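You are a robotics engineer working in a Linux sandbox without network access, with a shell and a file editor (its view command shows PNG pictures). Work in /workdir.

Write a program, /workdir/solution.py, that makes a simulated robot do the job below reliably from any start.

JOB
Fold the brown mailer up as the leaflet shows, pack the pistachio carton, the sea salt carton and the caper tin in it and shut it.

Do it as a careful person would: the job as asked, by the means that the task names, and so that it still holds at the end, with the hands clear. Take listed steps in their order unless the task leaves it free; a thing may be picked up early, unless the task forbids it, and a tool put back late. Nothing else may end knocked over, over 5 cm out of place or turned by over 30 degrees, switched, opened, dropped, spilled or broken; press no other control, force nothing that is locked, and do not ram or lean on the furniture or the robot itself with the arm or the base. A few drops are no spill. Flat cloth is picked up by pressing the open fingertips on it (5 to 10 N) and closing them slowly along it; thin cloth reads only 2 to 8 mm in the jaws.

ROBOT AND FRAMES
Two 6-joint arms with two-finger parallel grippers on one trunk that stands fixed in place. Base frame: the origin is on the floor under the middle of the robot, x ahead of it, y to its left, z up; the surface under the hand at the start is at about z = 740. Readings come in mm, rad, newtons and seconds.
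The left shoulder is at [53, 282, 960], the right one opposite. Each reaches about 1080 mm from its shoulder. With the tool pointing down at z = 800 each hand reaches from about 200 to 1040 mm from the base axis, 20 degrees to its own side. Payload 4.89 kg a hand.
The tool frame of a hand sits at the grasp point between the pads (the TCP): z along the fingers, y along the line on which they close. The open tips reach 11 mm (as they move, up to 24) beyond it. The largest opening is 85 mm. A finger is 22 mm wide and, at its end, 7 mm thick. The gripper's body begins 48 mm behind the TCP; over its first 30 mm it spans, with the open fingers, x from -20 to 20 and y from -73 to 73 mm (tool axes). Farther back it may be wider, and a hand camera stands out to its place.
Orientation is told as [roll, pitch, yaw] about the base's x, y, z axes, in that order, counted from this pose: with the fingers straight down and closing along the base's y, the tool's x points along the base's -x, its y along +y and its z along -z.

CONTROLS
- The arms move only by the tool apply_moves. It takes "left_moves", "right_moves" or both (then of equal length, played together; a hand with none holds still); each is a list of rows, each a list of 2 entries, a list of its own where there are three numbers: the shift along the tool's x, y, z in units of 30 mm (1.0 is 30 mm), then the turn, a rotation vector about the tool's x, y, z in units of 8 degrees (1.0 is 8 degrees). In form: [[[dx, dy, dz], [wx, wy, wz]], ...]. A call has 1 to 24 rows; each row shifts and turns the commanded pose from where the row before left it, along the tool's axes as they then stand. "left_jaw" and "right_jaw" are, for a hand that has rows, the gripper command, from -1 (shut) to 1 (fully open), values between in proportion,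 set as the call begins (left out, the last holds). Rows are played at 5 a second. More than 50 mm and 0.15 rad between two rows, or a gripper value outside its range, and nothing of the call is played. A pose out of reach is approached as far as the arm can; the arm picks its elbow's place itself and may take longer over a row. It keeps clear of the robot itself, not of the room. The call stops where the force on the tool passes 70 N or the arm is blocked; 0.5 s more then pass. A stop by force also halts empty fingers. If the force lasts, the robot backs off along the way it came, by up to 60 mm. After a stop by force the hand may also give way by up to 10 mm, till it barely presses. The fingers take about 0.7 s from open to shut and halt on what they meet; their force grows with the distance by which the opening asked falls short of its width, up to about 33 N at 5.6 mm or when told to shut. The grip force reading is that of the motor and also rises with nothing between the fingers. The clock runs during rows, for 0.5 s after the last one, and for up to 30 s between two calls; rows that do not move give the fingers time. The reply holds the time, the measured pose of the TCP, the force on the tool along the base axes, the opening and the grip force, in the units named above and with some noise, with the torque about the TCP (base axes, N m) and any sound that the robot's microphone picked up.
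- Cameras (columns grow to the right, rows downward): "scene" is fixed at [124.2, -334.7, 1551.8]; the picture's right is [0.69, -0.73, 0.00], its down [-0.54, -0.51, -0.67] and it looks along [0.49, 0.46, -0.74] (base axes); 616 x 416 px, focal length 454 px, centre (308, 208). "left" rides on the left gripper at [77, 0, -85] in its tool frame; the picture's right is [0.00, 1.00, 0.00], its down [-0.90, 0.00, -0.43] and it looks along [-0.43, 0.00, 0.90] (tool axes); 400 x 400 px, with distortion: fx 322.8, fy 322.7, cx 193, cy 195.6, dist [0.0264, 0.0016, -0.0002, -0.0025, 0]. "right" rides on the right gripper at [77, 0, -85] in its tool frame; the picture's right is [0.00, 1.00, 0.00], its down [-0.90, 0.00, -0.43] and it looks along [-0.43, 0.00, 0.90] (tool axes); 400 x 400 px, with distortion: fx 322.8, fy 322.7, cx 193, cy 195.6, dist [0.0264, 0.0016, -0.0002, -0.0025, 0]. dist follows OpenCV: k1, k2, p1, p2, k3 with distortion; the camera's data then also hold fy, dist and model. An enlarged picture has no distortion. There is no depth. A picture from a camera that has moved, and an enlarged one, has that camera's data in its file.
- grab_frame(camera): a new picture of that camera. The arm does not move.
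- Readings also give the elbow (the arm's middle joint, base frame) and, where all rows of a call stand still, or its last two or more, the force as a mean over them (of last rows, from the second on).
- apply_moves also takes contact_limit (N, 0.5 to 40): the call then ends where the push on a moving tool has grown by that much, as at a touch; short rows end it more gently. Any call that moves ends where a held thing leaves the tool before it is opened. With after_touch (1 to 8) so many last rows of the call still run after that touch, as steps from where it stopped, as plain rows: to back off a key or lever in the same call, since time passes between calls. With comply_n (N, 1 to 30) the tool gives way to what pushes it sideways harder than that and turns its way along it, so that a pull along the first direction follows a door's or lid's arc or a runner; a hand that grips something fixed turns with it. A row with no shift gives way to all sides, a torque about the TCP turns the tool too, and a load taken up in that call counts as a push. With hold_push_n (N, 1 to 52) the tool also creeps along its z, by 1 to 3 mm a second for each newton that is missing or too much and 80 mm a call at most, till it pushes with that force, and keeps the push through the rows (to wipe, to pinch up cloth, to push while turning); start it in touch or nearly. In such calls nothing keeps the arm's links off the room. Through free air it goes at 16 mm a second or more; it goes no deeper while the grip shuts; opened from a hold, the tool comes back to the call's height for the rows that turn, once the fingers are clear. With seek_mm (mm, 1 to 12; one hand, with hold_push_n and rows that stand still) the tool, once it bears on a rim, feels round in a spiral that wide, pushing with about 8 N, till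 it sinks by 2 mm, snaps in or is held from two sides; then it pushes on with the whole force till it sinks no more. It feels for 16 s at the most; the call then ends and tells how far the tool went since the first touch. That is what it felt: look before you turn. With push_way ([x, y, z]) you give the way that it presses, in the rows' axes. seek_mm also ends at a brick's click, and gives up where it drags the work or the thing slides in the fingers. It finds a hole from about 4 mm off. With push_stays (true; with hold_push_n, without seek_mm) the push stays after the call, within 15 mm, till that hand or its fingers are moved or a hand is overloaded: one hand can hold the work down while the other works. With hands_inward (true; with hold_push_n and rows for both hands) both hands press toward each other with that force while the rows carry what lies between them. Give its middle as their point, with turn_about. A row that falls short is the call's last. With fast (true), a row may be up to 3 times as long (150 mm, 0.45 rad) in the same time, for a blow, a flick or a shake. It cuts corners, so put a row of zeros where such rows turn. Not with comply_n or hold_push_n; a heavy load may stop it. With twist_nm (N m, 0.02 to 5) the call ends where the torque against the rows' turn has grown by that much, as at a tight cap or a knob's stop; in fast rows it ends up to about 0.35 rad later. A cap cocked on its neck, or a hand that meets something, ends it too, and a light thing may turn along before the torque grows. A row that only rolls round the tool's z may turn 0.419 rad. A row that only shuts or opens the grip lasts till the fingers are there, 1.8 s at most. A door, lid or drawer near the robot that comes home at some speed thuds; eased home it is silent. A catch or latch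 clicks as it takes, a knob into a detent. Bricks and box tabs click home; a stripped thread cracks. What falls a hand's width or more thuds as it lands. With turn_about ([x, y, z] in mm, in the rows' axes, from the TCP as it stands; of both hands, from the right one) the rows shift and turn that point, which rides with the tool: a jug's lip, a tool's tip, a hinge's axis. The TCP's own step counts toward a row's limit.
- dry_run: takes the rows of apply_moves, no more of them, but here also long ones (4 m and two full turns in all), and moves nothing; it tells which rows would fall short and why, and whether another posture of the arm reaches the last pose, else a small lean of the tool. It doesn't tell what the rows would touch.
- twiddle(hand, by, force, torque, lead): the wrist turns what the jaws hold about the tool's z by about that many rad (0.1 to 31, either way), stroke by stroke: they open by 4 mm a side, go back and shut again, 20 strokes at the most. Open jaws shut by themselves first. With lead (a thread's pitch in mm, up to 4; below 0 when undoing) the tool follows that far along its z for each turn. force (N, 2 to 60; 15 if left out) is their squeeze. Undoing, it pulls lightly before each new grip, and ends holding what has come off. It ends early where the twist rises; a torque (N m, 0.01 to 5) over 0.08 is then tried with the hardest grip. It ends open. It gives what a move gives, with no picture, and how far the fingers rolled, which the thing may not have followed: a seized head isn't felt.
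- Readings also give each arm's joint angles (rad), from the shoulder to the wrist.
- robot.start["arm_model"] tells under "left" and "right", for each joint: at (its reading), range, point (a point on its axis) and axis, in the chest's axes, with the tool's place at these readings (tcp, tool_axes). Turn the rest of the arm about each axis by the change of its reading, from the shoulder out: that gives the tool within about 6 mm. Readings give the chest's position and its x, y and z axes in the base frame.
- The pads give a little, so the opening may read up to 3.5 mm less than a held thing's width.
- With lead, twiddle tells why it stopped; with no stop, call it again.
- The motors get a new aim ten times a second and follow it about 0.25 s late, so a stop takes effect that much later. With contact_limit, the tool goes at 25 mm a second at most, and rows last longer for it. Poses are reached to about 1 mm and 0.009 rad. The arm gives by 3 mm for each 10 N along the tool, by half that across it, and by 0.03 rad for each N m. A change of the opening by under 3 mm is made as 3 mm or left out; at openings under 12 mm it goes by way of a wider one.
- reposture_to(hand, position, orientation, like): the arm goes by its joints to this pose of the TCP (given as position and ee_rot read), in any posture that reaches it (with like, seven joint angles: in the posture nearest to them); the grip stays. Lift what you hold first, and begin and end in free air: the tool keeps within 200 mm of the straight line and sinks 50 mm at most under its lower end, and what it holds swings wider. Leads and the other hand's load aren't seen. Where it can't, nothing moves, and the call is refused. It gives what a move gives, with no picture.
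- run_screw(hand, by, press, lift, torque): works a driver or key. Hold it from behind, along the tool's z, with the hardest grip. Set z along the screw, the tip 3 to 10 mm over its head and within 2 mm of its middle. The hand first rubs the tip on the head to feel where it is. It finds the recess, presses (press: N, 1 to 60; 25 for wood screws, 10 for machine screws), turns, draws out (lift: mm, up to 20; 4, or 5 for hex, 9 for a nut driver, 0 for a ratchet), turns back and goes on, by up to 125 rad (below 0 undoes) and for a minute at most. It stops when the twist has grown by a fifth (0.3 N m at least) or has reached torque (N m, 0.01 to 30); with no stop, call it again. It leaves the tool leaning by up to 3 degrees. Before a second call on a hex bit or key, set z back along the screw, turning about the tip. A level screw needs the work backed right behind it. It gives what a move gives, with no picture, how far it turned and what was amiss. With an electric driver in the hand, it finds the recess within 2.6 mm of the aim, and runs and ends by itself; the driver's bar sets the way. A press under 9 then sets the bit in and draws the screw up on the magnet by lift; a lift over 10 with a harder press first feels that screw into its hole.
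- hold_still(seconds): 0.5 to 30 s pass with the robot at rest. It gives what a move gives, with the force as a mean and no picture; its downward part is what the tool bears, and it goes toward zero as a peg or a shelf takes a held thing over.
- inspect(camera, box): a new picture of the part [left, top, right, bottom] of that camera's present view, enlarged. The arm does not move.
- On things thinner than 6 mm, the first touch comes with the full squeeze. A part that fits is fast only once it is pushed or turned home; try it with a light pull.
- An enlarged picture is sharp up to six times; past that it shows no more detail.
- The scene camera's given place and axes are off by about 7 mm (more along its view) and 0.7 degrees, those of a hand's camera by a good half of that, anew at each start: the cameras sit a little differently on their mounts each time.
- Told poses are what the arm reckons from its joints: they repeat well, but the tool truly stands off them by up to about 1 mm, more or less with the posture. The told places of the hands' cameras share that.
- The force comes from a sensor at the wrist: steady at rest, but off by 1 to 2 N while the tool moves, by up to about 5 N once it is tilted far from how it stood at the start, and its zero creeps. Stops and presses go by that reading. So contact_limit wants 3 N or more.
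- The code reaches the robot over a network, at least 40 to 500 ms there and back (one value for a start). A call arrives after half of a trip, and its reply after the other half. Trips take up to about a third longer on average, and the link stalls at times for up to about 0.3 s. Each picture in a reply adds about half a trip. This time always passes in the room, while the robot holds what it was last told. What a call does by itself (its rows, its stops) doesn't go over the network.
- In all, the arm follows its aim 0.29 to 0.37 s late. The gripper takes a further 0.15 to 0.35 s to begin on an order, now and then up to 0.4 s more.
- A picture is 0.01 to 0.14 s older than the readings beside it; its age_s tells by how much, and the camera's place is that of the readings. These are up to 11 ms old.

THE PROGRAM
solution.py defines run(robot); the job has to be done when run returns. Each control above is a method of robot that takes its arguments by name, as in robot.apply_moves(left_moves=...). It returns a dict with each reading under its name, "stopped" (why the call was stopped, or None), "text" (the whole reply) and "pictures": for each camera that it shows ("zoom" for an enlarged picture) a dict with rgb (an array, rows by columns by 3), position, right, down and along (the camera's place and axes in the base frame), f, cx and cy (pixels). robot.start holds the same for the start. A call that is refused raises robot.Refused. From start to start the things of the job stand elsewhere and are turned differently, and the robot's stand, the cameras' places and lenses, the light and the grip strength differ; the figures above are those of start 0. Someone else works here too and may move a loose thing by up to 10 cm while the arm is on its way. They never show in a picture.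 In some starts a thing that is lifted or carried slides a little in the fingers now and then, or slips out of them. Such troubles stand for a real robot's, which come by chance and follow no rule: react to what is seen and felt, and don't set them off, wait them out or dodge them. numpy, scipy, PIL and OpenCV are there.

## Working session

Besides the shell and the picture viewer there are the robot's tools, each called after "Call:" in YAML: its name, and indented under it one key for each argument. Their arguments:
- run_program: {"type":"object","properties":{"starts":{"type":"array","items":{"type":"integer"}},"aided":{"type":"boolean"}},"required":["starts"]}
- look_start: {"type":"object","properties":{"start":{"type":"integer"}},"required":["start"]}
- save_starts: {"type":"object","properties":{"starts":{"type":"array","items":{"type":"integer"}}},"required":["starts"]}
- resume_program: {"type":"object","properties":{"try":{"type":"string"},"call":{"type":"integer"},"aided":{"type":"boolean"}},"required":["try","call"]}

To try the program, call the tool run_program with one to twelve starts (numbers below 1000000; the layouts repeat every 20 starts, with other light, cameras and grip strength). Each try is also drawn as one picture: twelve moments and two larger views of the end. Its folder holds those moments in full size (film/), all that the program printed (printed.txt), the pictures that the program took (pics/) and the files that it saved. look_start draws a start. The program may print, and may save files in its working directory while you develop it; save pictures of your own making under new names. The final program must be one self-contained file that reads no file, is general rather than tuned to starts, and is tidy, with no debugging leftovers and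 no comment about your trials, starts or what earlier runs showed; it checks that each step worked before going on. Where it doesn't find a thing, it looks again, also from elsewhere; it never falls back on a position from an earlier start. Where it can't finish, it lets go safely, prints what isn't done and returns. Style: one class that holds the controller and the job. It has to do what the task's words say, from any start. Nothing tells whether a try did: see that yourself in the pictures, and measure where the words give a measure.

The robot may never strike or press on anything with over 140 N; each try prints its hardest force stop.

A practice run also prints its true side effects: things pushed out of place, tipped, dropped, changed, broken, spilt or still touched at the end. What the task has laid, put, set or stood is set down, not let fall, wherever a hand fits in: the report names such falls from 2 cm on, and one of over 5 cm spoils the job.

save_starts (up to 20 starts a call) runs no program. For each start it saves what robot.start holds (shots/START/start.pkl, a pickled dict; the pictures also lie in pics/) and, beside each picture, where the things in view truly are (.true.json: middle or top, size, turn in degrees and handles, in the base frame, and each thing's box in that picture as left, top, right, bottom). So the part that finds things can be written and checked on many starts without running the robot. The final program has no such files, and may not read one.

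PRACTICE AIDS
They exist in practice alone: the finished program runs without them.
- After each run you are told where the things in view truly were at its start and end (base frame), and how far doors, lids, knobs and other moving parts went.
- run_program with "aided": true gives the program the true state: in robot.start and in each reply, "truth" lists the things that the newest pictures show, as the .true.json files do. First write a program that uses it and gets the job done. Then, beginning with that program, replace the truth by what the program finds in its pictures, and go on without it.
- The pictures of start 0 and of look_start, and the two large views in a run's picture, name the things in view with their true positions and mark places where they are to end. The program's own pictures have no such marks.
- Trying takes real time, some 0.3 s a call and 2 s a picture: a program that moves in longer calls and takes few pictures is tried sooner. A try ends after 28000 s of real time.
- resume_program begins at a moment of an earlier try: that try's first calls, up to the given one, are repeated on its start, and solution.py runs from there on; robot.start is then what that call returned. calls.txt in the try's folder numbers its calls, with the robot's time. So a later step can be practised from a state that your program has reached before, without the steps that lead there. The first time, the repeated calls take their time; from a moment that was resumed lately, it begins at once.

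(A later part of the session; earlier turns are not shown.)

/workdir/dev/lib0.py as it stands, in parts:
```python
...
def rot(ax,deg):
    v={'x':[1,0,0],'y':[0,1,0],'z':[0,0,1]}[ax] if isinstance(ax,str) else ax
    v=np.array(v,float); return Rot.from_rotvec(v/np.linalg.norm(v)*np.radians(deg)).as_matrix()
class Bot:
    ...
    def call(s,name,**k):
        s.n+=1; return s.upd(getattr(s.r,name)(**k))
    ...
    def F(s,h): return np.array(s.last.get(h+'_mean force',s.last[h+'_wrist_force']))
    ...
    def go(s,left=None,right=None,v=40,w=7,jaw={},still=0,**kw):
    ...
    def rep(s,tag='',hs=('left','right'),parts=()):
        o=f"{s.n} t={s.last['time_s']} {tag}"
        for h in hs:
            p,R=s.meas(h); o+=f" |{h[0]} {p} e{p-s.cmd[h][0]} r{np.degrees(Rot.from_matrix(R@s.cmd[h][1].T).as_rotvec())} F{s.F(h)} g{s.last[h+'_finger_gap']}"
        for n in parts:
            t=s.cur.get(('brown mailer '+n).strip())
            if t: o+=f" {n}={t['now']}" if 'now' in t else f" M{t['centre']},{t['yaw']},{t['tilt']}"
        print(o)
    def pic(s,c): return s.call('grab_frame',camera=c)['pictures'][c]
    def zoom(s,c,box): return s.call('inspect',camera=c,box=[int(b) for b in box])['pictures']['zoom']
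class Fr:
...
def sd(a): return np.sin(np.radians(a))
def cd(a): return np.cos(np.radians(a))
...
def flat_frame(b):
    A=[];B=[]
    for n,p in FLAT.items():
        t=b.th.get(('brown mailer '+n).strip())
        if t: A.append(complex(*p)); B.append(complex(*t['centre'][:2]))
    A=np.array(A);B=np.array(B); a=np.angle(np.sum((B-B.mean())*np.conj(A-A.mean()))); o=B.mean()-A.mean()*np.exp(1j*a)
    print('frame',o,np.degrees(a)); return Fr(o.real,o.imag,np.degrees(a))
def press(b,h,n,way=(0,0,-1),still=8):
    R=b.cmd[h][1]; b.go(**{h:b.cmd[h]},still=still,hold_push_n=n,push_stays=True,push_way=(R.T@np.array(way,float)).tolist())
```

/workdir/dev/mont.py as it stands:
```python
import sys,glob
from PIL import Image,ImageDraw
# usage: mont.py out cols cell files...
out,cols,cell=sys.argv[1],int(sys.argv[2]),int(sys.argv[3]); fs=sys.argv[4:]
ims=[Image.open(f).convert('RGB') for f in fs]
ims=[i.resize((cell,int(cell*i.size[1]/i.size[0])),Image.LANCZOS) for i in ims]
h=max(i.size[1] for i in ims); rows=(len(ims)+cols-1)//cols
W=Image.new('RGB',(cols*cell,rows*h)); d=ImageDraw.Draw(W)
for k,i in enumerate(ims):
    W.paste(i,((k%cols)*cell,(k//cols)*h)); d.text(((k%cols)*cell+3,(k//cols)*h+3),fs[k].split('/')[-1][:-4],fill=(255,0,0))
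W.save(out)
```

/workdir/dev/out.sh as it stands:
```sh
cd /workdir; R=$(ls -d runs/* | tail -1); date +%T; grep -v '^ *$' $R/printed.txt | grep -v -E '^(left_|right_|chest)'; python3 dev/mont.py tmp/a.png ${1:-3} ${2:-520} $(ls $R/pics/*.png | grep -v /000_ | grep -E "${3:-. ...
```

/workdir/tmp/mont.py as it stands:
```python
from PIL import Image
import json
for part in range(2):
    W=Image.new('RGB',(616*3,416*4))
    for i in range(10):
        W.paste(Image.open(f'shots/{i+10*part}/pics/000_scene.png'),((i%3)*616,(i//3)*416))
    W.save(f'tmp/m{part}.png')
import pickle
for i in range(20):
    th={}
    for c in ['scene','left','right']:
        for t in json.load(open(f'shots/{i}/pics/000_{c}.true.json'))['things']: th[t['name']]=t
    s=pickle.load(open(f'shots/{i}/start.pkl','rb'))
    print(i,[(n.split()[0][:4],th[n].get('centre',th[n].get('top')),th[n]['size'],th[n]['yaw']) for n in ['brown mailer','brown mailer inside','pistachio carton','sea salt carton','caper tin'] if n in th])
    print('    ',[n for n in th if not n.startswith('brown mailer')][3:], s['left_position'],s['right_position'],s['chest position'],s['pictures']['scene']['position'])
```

```bash
cd /workdir; cat >> dev/lib0.py <<'E'
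def posR(M,p,Rm,tip):
    R=M.R@Rm; return (M.o+M.R@np.array(p,float)-R@np.array(tip,float),R)
def axes(z,x):
    z=np.array(z,float); z/=np.linalg.norm(z); x=np.array(x,float); x-=z*(x@z); x/=np.linalg.norm(x); return np.stack([x,np.cross(z,x),z],1)
E
cat > dev/e2.py <<'E'
def run(robot):
    b=Bot(robot); M=flat_frame(b); P=M.pose
    zr=(-sd(30),-sd(10),-cd(30)); xr=(1,0,0); FW=['','front wall']
    def ang(): return b.cur['brown mailer front wall']['now']
    b.go(left=P([-25,-165,250]),right=P([200,20,200],zr,xr),jaw={'right':30}); b.pic('left')
    R0=axes((0,0,-1),(0,-1,0))   # tool y = -X
    f1=(-11,-46,10.7); f2=(-11,46,10.7)
    def ori(lean,roll,yaw): return rot('z',yaw)@rot('y',-roll)@rot('x',lean)@R0
    b.go(left=posR(M,[30,-138,8],ori(0,-.5,4),f1),right=P([35,25,14],zr,xr)); b.rep('',parts=FW)
    press(b,'right',35,still=10); b.rep('touch',['right'])
    b.go(left=posR(M,[30,-137,-.5],ori(0,-.5,4),f1),still=2); b.rep('down',['left'])
    for y in (-131,-128,-127,-126,-125):
        b.go(left=posR(M,[30,y,-.3],ori(0,-.5,4),f1),still=2); b.rep(y,['left'],parts=FW)
        if b.F('left')[0]<-8.5: break
    pre=y+132.5
    b.go(left=posR(M,[30,y+.3,7.5],ori(0,4.3,4),f1),v=3,still=2); b.rep('lift',['left'],parts=FW)
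    b.go(left=posR(M,[-62,y+.3,.6],ori(0,4.3,-4),f2),w=2,still=2) if 0 else b.go(left=[posR(M,[30,y+.3,7.5],ori(0,4.3,0),f1),posR(M,[-61.7,y+.3,.6],ori(0,4.3,-4),f2)],w=2,still=2); b.rep('swap',['left'],parts=FW)
    for a,lean,d,roll,yaw in((12,12,7,3,-4),(20,28,9,0,-4),(28,38,16,0,0)):
        b.go(left=posR(M,[-61.7,-64-68.5*cd(a)-1.3*sd(a)+(pre if a<25 else 0),68.5*sd(a)],ori(lean,roll,yaw),(-11,46,10.7-d)),v=5,w=4,still=2); b.rep(a,['left'],parts=FW)
    if ang()>10:
        def ar2(a,r=50): return posR(M,[-61.7,-62.5-r*cd(a)-1.3*sd(a),1.3+r*sd(a)-1.3*cd(a)],ori(38,0,0),f2)
        for a in (30,40,50,60,70,80,90,85,80,75,70,65,90,100,110,105,100,95,90,85,70):
            b.go(left=ar2(a),still=2,v=5); b.rep(a,['left'],parts=FW)
        for i in range(3): b.call('hold_still',seconds=8); b.rep('wait',[],parts=FW)
    b.zoom('scene',[200,150,450,400])
    print(' '*3000)
E
cat dev/lib0.py dev/e2.py > solution.py
```

```text
(no output)
```

Call:
run_program:
  starts: [8]
  aided: true

```text
start 8: the program ran to its end; ended at 88 s after 37 calls; force stops 0; side effects: kit is still touched; kit front is still touched; picture: runs/015_start8/film.png
truly, at the start (base frame, mm): brown mailer middle [512.0, 212.0, 741.0], turned -93.0 degrees; pistachio carton middle [619.0, -320.0, 759.0], turned 28.0 degrees; brown mailer inside top [516.0, 212.0, 743.0], turned -93.0 degrees; sea salt carton middle [577.0, -252.0, 758.0], turned 31.0 degrees; caper tin middle [533.0, -179.0, 758.0], turned 31.0 degrees; red parts board middle [577.0, -252.0, 744.0], turned 31.0 degrees; brown mailer back wall middle [610.0, 208.0, 741.0], turned to -0.0 degrees (shut 90.0, open 0.0); brown mailer front wall middle [414.0, 217.0, 741.0], turned to 0.0 degrees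 (shut 90.0, open 0.0); brown mailer left outer wall middle [518.0, 350.0, 741.0], turned to 0.0 degrees (shut 90.0, open 0.0); brown mailer right outer wall middle [506.0, 75.0, 741.0], turned to 0.0 degrees (shut 90.0, open 0.0); brown mailer left back ear middle [614.0, 337.0, 741.0], turned to 0.0 degrees (shut 90.0, open 0.0); brown mailer left front ear middle [421.0, 345.0, 741.0], turned to -0.0 degrees (shut 90.0, open 0.0); brown mailer right back ear middle [603.0, 79.0, 741.0], turned to 0.0 degrees (shut 90.0, open 0.0); brown mailer right front ear middle [410.0, 88.0, 741.0], turned to -0.0 degrees (shut 90.0, open 0.0); brown mailer left wall top middle [520.0, 387.0, 741.0], turned to 0.0 degrees (shut 90.0, open 0.0); brown mailer right wall top middle [504.0, 38.0, 741.0], turned to 0.0 degrees (shut 90.0, open 0.0)
truly, at the end (base frame, mm): brown mailer middle [525.0, 209.0, 741.0], turned -97.0 degrees; pistachio carton middle [619.0, -320.0, 759.0], turned 28.0 degrees; brown mailer inside top [529.0, 208.0, 743.0], turned -97.0 degrees; brown mailer front wall middle [441.0, 218.0, 768.0], turned to 51.7 degrees (shut 90.0, open 0.0); brown mailer back wall middle [623.0, 198.0, 741.0], turned to 0.0 degrees (shut 90.0, open 0.0); brown mailer right outer wall middle [509.0, 72.0, 742.0], turned to 0.0 degrees (shut 90.0, open 0.0); brown mailer right back ear middle [607.0, 70.0, 742.0], turned to 0.1 degrees (shut 90.0, open 0.0); brown mailer left front ear middle [456.0, 346.0, 767.0], turned to 0.0 degrees (shut 90.0, open 0.0); brown mailer right wall top middle [505.0, 35.0, 742.0], turned to -0.0 degrees (shut 90.0, open 0.0); brown mailer right front ear middle [427.0, 90.0, 767.0], turned to 0.0 degrees (shut 90.0, open 0.0); brown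 mailer right inner wall middle [501.0, -2.0, 742.0], turned to -0.0 degrees (shut 90.0, open 0.0); brown mailer left outer wall middle [541.0, 345.0, 742.0], turned to 0.0 degrees (shut 90.0, open 0.0); brown mailer lid middle [718.0, 187.0, 741.0], turned to -0.0 degrees (shut 90.0, open 0.0); brown mailer left back ear middle [636.0, 326.0, 742.0], turned to 0.0 degrees (shut 90.0, open 0.0); brown mailer right lid wing middle [706.0, 70.0, 742.0], turned to 0.0 degrees (shut 90.0, open 0.0); brown mailer left wall top middle [545.0, 382.0, 742.0], turned to -0.0 degrees (shut 90.0, open 0.0)
truly, parts that move: brown mailer back wall turns from 90 (shut) to 0 (open) degrees: -0 at the start, -0 to -0 on the way, 0 at the end; brown mailer front wall turns from 90 (shut) to 0 (open) degrees: 0 at the start, 0 to 87.8 on the way, 51.7 at the end; brown mailer left outer wall turns from 90 (shut) to 0 (open) degrees: 0 at the start, 0 to 0 on the way, 0 at the end; brown mailer right outer wall turns from 90 (shut) to 0 (open) degrees: 0 at the start, 0 to 0.1 on the way, 0 at the end; brown mailer left back ear turns from 90 (shut) to 0 (open) degrees: 0 at the start, 0 to 0 on the way, 0 at the end; brown mailer left front ear turns from 90 (shut) to 0 (open) degrees: -0 at the start, -0 to -0 on the way, 0 at the end; brown mailer right back ear turns from 90 (shut) to 0 (open) degrees: 0 at the start, 0 to 0.1 on the way, 0.1 at the end; brown mailer right front ear turns from 90 (shut) to 0 (open) degrees: -0 at the start, -0 to -0 on the way, 0 at the end
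```

```bash
bash /workdir/dev/out.sh 3 500 zoom
```

```text
05:26:59
frame (512+212.36363636363637j) -92.53287918601154
3 t=6.2  |l [360.1 234.1 759.4] e[-0.5  0.   0.3] r[ 0.1  0.1 -0.1] F[ 0.2 -0.6  0.1] g85.1 |r [538.1 164.8 774.6] e[-0.9  0.5  0.1] r[ 0.1 -0.1  0.3] F[-1.6 -1.6  0. ] g30.4 M[512.0, 212.0, 741.0],-93.0,0 front wall=0.0
4 t=10.1 touch |r [541.3 164.7 765.5] e[ 2.3  0.4 -9. ] r[0.9 0.4 0.1] F[ 2.  -0.2 28.4] g32.3
5 t=11.6 down |l [361.1 233.4 751.1] e[-0.5 -0.7  0.5] r[ 0.  -0.1 -0.1] F[-0.2  0.1  0.9] g85.1
6 t=13.1 -131 |l [364.2 233.1 751. ] e[-3.4 -0.7  0.2] r[ 0.   0.3 -0.8] F[-6.9 -0.4  1.4] g85.1 M[509.0, 211.0, 741.0],-92.0,0 front wall=0.0
7 t=14.6 -128 |l [365.  233.1 751.3] e[-5.6 -0.6  0.5] r[-0.1  0.5 -1.3] F[-14.5   1.    2.7] g85.1 M[509.0, 211.0, 741.0],-92.0,0 front wall=-0.0
8 t=16.3 lift |l [366.6 234.2 754.4] e[-4.3 -0.2 -0.3] r[ 0.3  0.5 -1. ] F[-11.1  -0.3   0.1] g85.1 M[510.0, 211.0, 741.0],-93.0,0 front wall=5.4
9 t=19.0 swap |l [368.5 236.2 753.9] e[-2.6  0.1 -0.8] r[0.2 0.1 0.6] F[-5.9  1.8 -0. ] g85.1 M[512.0, 210.0, 741.0],-93.0,0 front wall=5.0
10 t=21.1 12 |l [368.8 236.  757.1] e[-2.6  0.7 -0.9] r[0.1 0.2 0.3] F[-4.4  2.5 -2. ] g85.1 M[512.0, 210.0, 741.0],-93.0,0 front wall=9.8
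11 t=23.4 20 |l [371.7 236.4 758.7] e[-3.2  1.4 -1.1] r[-0.2  2.4  0.7] F[-5.5  3.9 -3.3] g85.1 M[514.0, 211.0, 741.0],-94.0,0 front wall=15.0
  !! 12 left hand out of reach, approached as far as the arm can: row 1 (row 1: the arm would meet the robot's body; short by 2.0 mm and 0.052 rad)
12 t=24.6 28 |l [372.  236.4 759.1] e[-10.3   2.6  -2.1] r[ 0.4 12.2 -3.1] F[-6.   3.5 -3.1] g85.1 M[514.0, 211.0, 741.0],-94.0,0 front wall=15.4
13 t=26.5 30 |l [382.2 235.1 763.4] e[-8.9  1.7 -3.4] r[ 0.5 11.9 -3.6] F[-7.1  5.4 -2.1] g85.1 M[520.0, 210.0, 741.0],-96.0,0 front wall=20.6
14 t=29.0 40 |l [387.4 234.4 769.1] e[-8.5  1.2 -5. ] r[ 0.7 12.  -3.8] F[-5.8  3.9 -2.2] g85.1 M[523.0, 209.0, 741.0],-96.0,0 front wall=25.8
15 t=30.8 50 |l [394.2 233.2 774.8] e[-7.7  0.3 -5.6] r[ 0.6 11.8 -4.1] F[-9.2  1.7  0.5] g85.6 M[525.0, 209.0, 741.0],-97.0,0 front wall=33.0
16 t=32.5 60 |l [402.7 232.  778.8] e[-6.2 -0.6 -6.8] r[ 0.6 11.8 -4.1] F[-6.3  1.4  0.3] g85.1 M[525.0, 209.0, 741.0],-97.0,0 front wall=41.9
17 t=34.2 70 |l [411.7 230.7 781. ] e[-5.  -1.6 -8.5] r[ 0.6 11.7 -4.1] F[-4.7  0.4 -0.3] g85.1 M[525.0, 209.0, 741.0],-97.0,0 front wall=50.3
18 t=35.9 80 |l [421.4 229.6 781.9] e[ -3.7  -2.3 -10.1] r[ 0.6 11.6 -4.1] F[-3.8  0.5 -0.2] g85.1 M[525.0, 209.0, 741.0],-97.0,0 front wall=58.0
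19 t=37.7 90 |l [429.4 228.9 780.8] e[ -4.3  -2.6 -12.2] r[ 0.6 11.8 -4.3] F[-3.8 -0.1 -0.9] g85.1 M[525.0, 209.0, 741.0],-97.0,0 front wall=63.8
20 t=39.2 85 |l [426.5 229.1 780.8] e[ -2.9  -2.6 -11.9] r[ 0.7 11.7 -4. ] F[-0.7  0.7 -3.4] g85.1 M[525.0, 209.0, 741.0],-97.0,0 front wall=61.6
21 t=40.8 80 |l [422.  230.  781.7] e[ -3.1  -1.9 -10.3] r[ 0.7 11.7 -4. ] F[-0.3 -0.2 -3.1] g85.1 M[525.0, 209.0, 741.0],-97.0,0 front wall=58.6
22 t=42.3 75 |l [417.9 229.7 781.5] e[-2.9 -2.4 -9.4] r[ 0.7 11.7 -4. ] F[ 0.   0.4 -2.5] g85.1 M[525.0, 209.0, 741.0],-97.0,0 front wall=55.2
23 t=43.8 70 |l [413.4 230.7 780.5] e[-3.3 -1.6 -9. ] r[ 0.7 11.7 -4. ] F[ 0.1  0.2 -2.1] g85.1 M[525.0, 209.0, 741.0],-97.0,0 front wall=51.2
24 t=45.4 65 |l [409.5 231.3 780. ] e[-3.2 -1.2 -7.7] r[ 0.7 11.7 -4. ] F[ 0.5 -0.  -1.9] g85.1 M[525.0, 209.0, 741.0],-97.0,0 front wall=48.1
25 t=47.7 90 |l [429.2 228.7 781. ] e[ -4.5  -2.8 -12. ] r[ 0.6 11.8 -4.1] F[-4.   1.7 -0.4] g85.1 M[525.0, 209.0, 741.0],-97.0,0 front wall=63.9
26 t=49.4 100 |l [437.5 227.7 778.9] e[ -4.9  -3.5 -13.5] r[ 0.5 11.8 -4.1] F[-6.   0.   1.1] g85.1 M[525.0, 209.0, 741.0],-97.0,0 front wall=74.8
27 t=51.1 110 |l [445.5 226.9 776.2] e[ -5.4  -3.9 -14.2] r[ 0.5 11.6 -4.1] F[-6.5 -0.   3.2] g85.6 M[525.0, 209.0, 741.0],-97.0,0 front wall=87.8
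28 t=52.6 105 |l [442.3 227.5 776.1] e[ -4.4  -3.5 -15.5] r[ 0.6 11.8 -4.1] F[-3.4 -0.4 -2.5] g85.1 M[525.0, 209.0, 741.0],-97.0,0 front wall=81.4
29 t=54.1 100 |l [438.7 228.1 777.3] e[ -3.7  -3.1 -15.1] r[ 0.7 11.9 -4. ] F[-1.9 -0.9 -3.3] g85.1 M[525.0, 209.0, 741.0],-97.0,0 front wall=75.6
30 t=55.7 95 |l [434.6 228.2 779. ] e[ -3.5  -3.1 -13.9] r[ 0.8 11.8 -4. ] F[-1.   0.5 -2.9] g85.1 M[525.0, 209.0, 741.0],-97.0,0 front wall=70.3
31 t=57.2 90 |l [431.1 229.1 780.2] e[ -2.6  -2.4 -12.8] r[ 0.8 11.8 -4.1] F[-0.1 -0.6 -2.8] g85.1 M[525.0, 209.0, 741.0],-97.0,0 front wall=65.4
32 t=58.7 85 |l [426.5 229.  781. ] e[ -2.9  -2.7 -11.7] r[ 0.7 11.7 -4. ] F[ 0.3  0.  -1.6] g85.1 M[525.0, 209.0, 741.0],-97.0,0 front wall=61.8
33 t=60.6 70 |l [413.7 230.5 781. ] e[-3.  -1.8 -8.5] r[ 0.6 11.7 -4. ] F[ 0.8  0.1 -0.8] g85.1 M[525.0, 209.0, 741.0],-97.0,0 front wall=51.7
34 t=69.4 wait M[525.0, 209.0, 741.0],-97.0,0 front wall=51.7
35 t=78.2 wait M[525.0, 209.0, 741.0],-97.0,0 front wall=51.7
36 t=87.1 wait M[525.0, 209.0, 741.0],-97.0,0 front wall=51.7
```

```bash
cd /workdir; cat > dev/e2.py <<'E'
def run(robot):
    b=Bot(robot); M=Fr(525,208.7,-96.7); P=M.pose
    FW=['','front wall']
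    def ang(): return b.cur['brown mailer front wall']['now']
    p,R=b.cmd['left']; q,Q=b.cmd['right']
    b.go(left=(p+[-25,0,0],R),right=(q+[0,0,20],Q),v=10); b.rep('free',[],parts=FW)
    b.go(left=P([-20,-150,30]),right=[(q+[50,0,20],Q),(q+[50,0,3],Q)],jaw={'left':0}); press(b,'right',35,still=10)
    def ar2(a,r=52): return P([-20,-63.7-r*cd(a)-1.3*sd(a),1.3+r*sd(a)-1.3*cd(a)],(sd(10),sd(15),-1),tip=(-11,0,24))
    for a,w in ((100,0),(100,20),(115,0),(130,0),(145,0),(160,0),(175,0),(175,20)):
        b.go(left=[ar2(x) for x in np.arange(40,a+1,5)][::-1][::2][::-1],still=2); b.rep(a,['left'],parts=FW+['left front ear'])
        if w: b.call('hold_still',seconds=w); b.rep('held',['left'],parts=FW[1:])
        b.go(left=[ar2(x) for x in np.linspace(a,25,9)],still=3); b.rep('  rest',[],parts=FW[1:]+['left front ear'])
    for i in range(2): b.call('hold_still',seconds=10); b.rep('wait',[],parts=FW)
    b.zoom('scene',[200,150,450,400])
    print(' '*3000)
E
cat dev/lib0.py dev/e2.py > solution.py
```

```text
(no output)
```

Call:
resume_program:
  try: "015_start8"
  call: 33
  aided: true

```text
start 8: the program ran to its end; ended at 187 s after 24 calls; force stops 0; side effects: kit is still touched; kit back is still touched; picture: runs/016_start8/film.png
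truly, at the start (base frame, mm): brown mailer middle [512.0, 212.0, 741.0], turned -93.0 degrees; pistachio carton middle [619.0, -320.0, 759.0], turned 28.0 degrees; brown mailer inside top [516.0, 212.0, 743.0], turned -93.0 degrees; sea salt carton middle [577.0, -252.0, 758.0], turned 31.0 degrees; caper tin middle [533.0, -179.0, 758.0], turned 31.0 degrees; red parts board middle [577.0, -252.0, 744.0], turned 31.0 degrees; brown mailer back wall middle [610.0, 208.0, 741.0], turned to -0.0 degrees (shut 90.0, open 0.0); brown mailer front wall middle [414.0, 217.0, 741.0], turned to 0.0 degrees (shut 90.0, open 0.0); brown mailer left outer wall middle [518.0, 350.0, 741.0], turned to 0.0 degrees (shut 90.0, open 0.0); brown mailer right outer wall middle [506.0, 75.0, 741.0], turned to 0.0 degrees (shut 90.0, open 0.0); brown mailer left back ear middle [614.0, 337.0, 741.0], turned to 0.0 degrees (shut 90.0, open 0.0); brown mailer left front ear middle [421.0, 345.0, 741.0], turned to -0.0 degrees (shut 90.0, open 0.0); brown mailer right back ear middle [603.0, 79.0, 741.0], turned to 0.0 degrees (shut 90.0, open 0.0); brown mailer right front ear middle [410.0, 88.0, 741.0], turned to -0.0 degrees (shut 90.0, open 0.0); brown mailer left wall top middle [520.0, 387.0, 741.0], turned to 0.0 degrees (shut 90.0, open 0.0); brown mailer right wall top middle [504.0, 38.0, 741.0], turned to 0.0 degrees (shut 90.0, open 0.0)
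truly, at the end (base frame, mm): brown mailer middle [525.0, 209.0, 742.0], turned -97.0 degrees; brown mailer inside top [529.0, 209.0, 743.0], turned -97.0 degrees; caper tin middle [533.0, -179.0, 758.0], turned 31.0 degrees; brown mailer back wall middle [623.0, 198.0, 741.0], turned to 0.0 degrees (shut 90.0, open 0.0); brown mailer front wall middle [466.0, 216.0, 775.0], turned to 97.1 degrees (shut 90.0, open 0.0); brown mailer right back ear middle [607.0, 70.0, 742.0], turned to 0.1 degrees (shut 90.0, open 0.0); brown mailer left front ear middle [459.0, 338.0, 776.0], turned to -45.2 degrees (shut 90.0, open 0.0); brown mailer lid middle [719.0, 187.0, 741.0], turned to 0.0 degrees (shut 90.0, open 0.0); brown mailer right outer wall middle [510.0, 73.0, 742.0], turned to 0.0 degrees (shut 90.0, open 0.0); brown mailer right lid wing middle [706.0, 70.0, 742.0], turned to 0.0 degrees (shut 90.0, open 0.0); brown mailer right front ear middle [432.0, 99.0, 776.0], turned to -45.2 degrees (shut 90.0, open 0.0); brown mailer right wall top middle [505.0, 35.0, 742.0], turned to -0.0 degrees (shut 90.0, open 0.0); brown mailer left back ear middle [636.0, 326.0, 742.0], turned to 0.0 degrees (shut 90.0, open 0.0); brown mailer left outer wall middle [541.0, 346.0, 742.0], turned to 0.0 degrees (shut 90.0, open 0.0); brown mailer right inner wall middle [501.0, -1.0, 742.0], turned to -0.0 degrees (shut 90.0, open 0.0); brown mailer left lid wing middle [733.0, 304.0, 742.0], turned to 0.0 degrees (shut 90.0, open 0.0)
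truly, parts that move: brown mailer back wall turns from 90 (shut) to 0 (open) degrees: -0 at the start, -0 to 0.1 on the way, 0 at the end; brown mailer front wall turns from 90 (shut) to 0 (open) degrees: 0 at the start, 0 to 162.1 on the way, 97.1 at the end; brown mailer left outer wall turns from 90 (shut) to 0 (open) degrees: 0 at the start, 0 to 0 on the way, 0 at the end; brown mailer right outer wall turns from 90 (shut) to 0 (open) degrees: 0 at the start, 0 to 0.1 on the way, 0 at the end; brown mailer left back ear turns from 90 (shut) to 0 (open) degrees: 0 at the start, 0 to 0 on the way, 0 at the end; brown mailer left front ear turns from 90 (shut) to 0 (open) degrees: -0 at the start, -78.9 to -0 on the way, -45.2 at the end; brown mailer right back ear turns from 90 (shut) to 0 (open) degrees: 0 at the start, 0 to 0.1 on the way, 0.1 at the end; brown mailer right front ear turns from 90 (shut) to 0 (open) degrees: -0 at the start, -78.9 to -0 on the way, -45.2 at the end
```

```bash
bash /workdir/dev/out.sh 3 500 zoom
```

```text
05:33:37
  STOP 1 stopped in row 3 (right hand): the held thing left the tool; the commanded pose is now the
1 t=62.8 free M[525.0, 209.0, 741.0],-97.0,0 front wall=43.8
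4 t=71.6 100 |l [455.  240.5 813. ] e[-0.7 -0.   0. ] r[0.1 0.2 0. ] F[-3.5  0.5 -0.4] g0.0 M[525.0, 209.0, 742.0],-96.0,0 front wall=99.1 left front ear=0.0
5 t=74.9   rest front wall=50.4 left front ear=0.0
6 t=77.6 100 |l [454.9 240.6 813.2] e[-0.8  0.1  0.2] r[0.1 0.2 0. ] F[-3.1  0.2 -0.1] g0.0 M[525.0, 209.0, 742.0],-96.0,0 front wall=99.0 left front ear=0.0
7 t=98.4 held |l [455.  240.6 813.2] e[-0.7  0.1  0.2] r[0.1 0.2 0. ] F[-3.2  0.2 -0.2] g0.0 front wall=99.1
8 t=101.7   rest front wall=57.6 left front ear=0.0
9 t=104.6 115 |l [468.3 239.  808.7] e[-0.4  0.  -0.5] r[0.2 0.1 0.1] F[-3.2  0.7 -0.1] g0.0 M[525.0, 209.0, 742.0],-96.0,0 front wall=115.1 left front ear=0.0
10 t=108.8   rest front wall=62.3 left front ear=0.0
11 t=112.1 130 |l [480.8 237.2 801.7] e[ 0.6 -0.4 -0.5] r[0.1 0.1 0. ] F[-2.9  0.6  1.1] g0.0 M[525.0, 209.0, 742.0],-96.0,0 front wall=131.3 left front ear=0.0
12 t=115.5   rest front wall=69.8 left front ear=0.0
13 t=119.0 145 |l [488.  237.1 793.5] e[-1.6  0.6  1.1] r[0.1 0.1 0.1] F[-9.4  2.6  9.2] g0.0 M[525.0, 209.0, 741.0],-96.0,0 front wall=142.9 left front ear=-16.7
14 t=122.3   rest front wall=77.2 left front ear=-4.0
15 t=126.2 160 |l [493.9 236.5 784. ] e[-2.2  0.7  3.5] r[ 0.1 -0.   0. ] F[-17.8   2.6  20.6] g0.0 M[525.0, 209.0, 741.0],-96.0,0 front wall=155.3 left front ear=-56.2
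16 t=129.5   rest front wall=84.7 left front ear=-30.8
17 t=133.6 175 |l [496.3 235.8 778.2] e[-3.   0.4 10.8] r[-0.2 -0.7 -0. ] F[-17.8   1.   33. ] g0.0 M[525.0, 209.0, 741.0],-96.0,0 front wall=162.1 left front ear=-78.8
18 t=136.9   rest front wall=90.7 left front ear=-39.7
19 t=141.1 175 |l [496.1 236.1 778.1] e[-3.2  0.7 10.7] r[ 0.  -0.6  0.1] F[-17.8   4.   31.9] g0.0 M[525.0, 209.0, 741.0],-96.0,0 front wall=162.1 left front ear=-78.9
20 t=161.9 held |l [496.5 236.  778.1] e[-2.8  0.6 10.7] r[ 0.  -0.7 -0. ] F[-17.    3.7  31.8] g0.0 front wall=162.1
21 t=165.2   rest front wall=97.1 left front ear=-45.3
22 t=176.0 wait M[525.0, 209.0, 742.0],-97.0,0 front wall=97.1
23 t=186.8 wait M[525.0, 209.0, 742.0],-97.0,0 front wall=97.1
```

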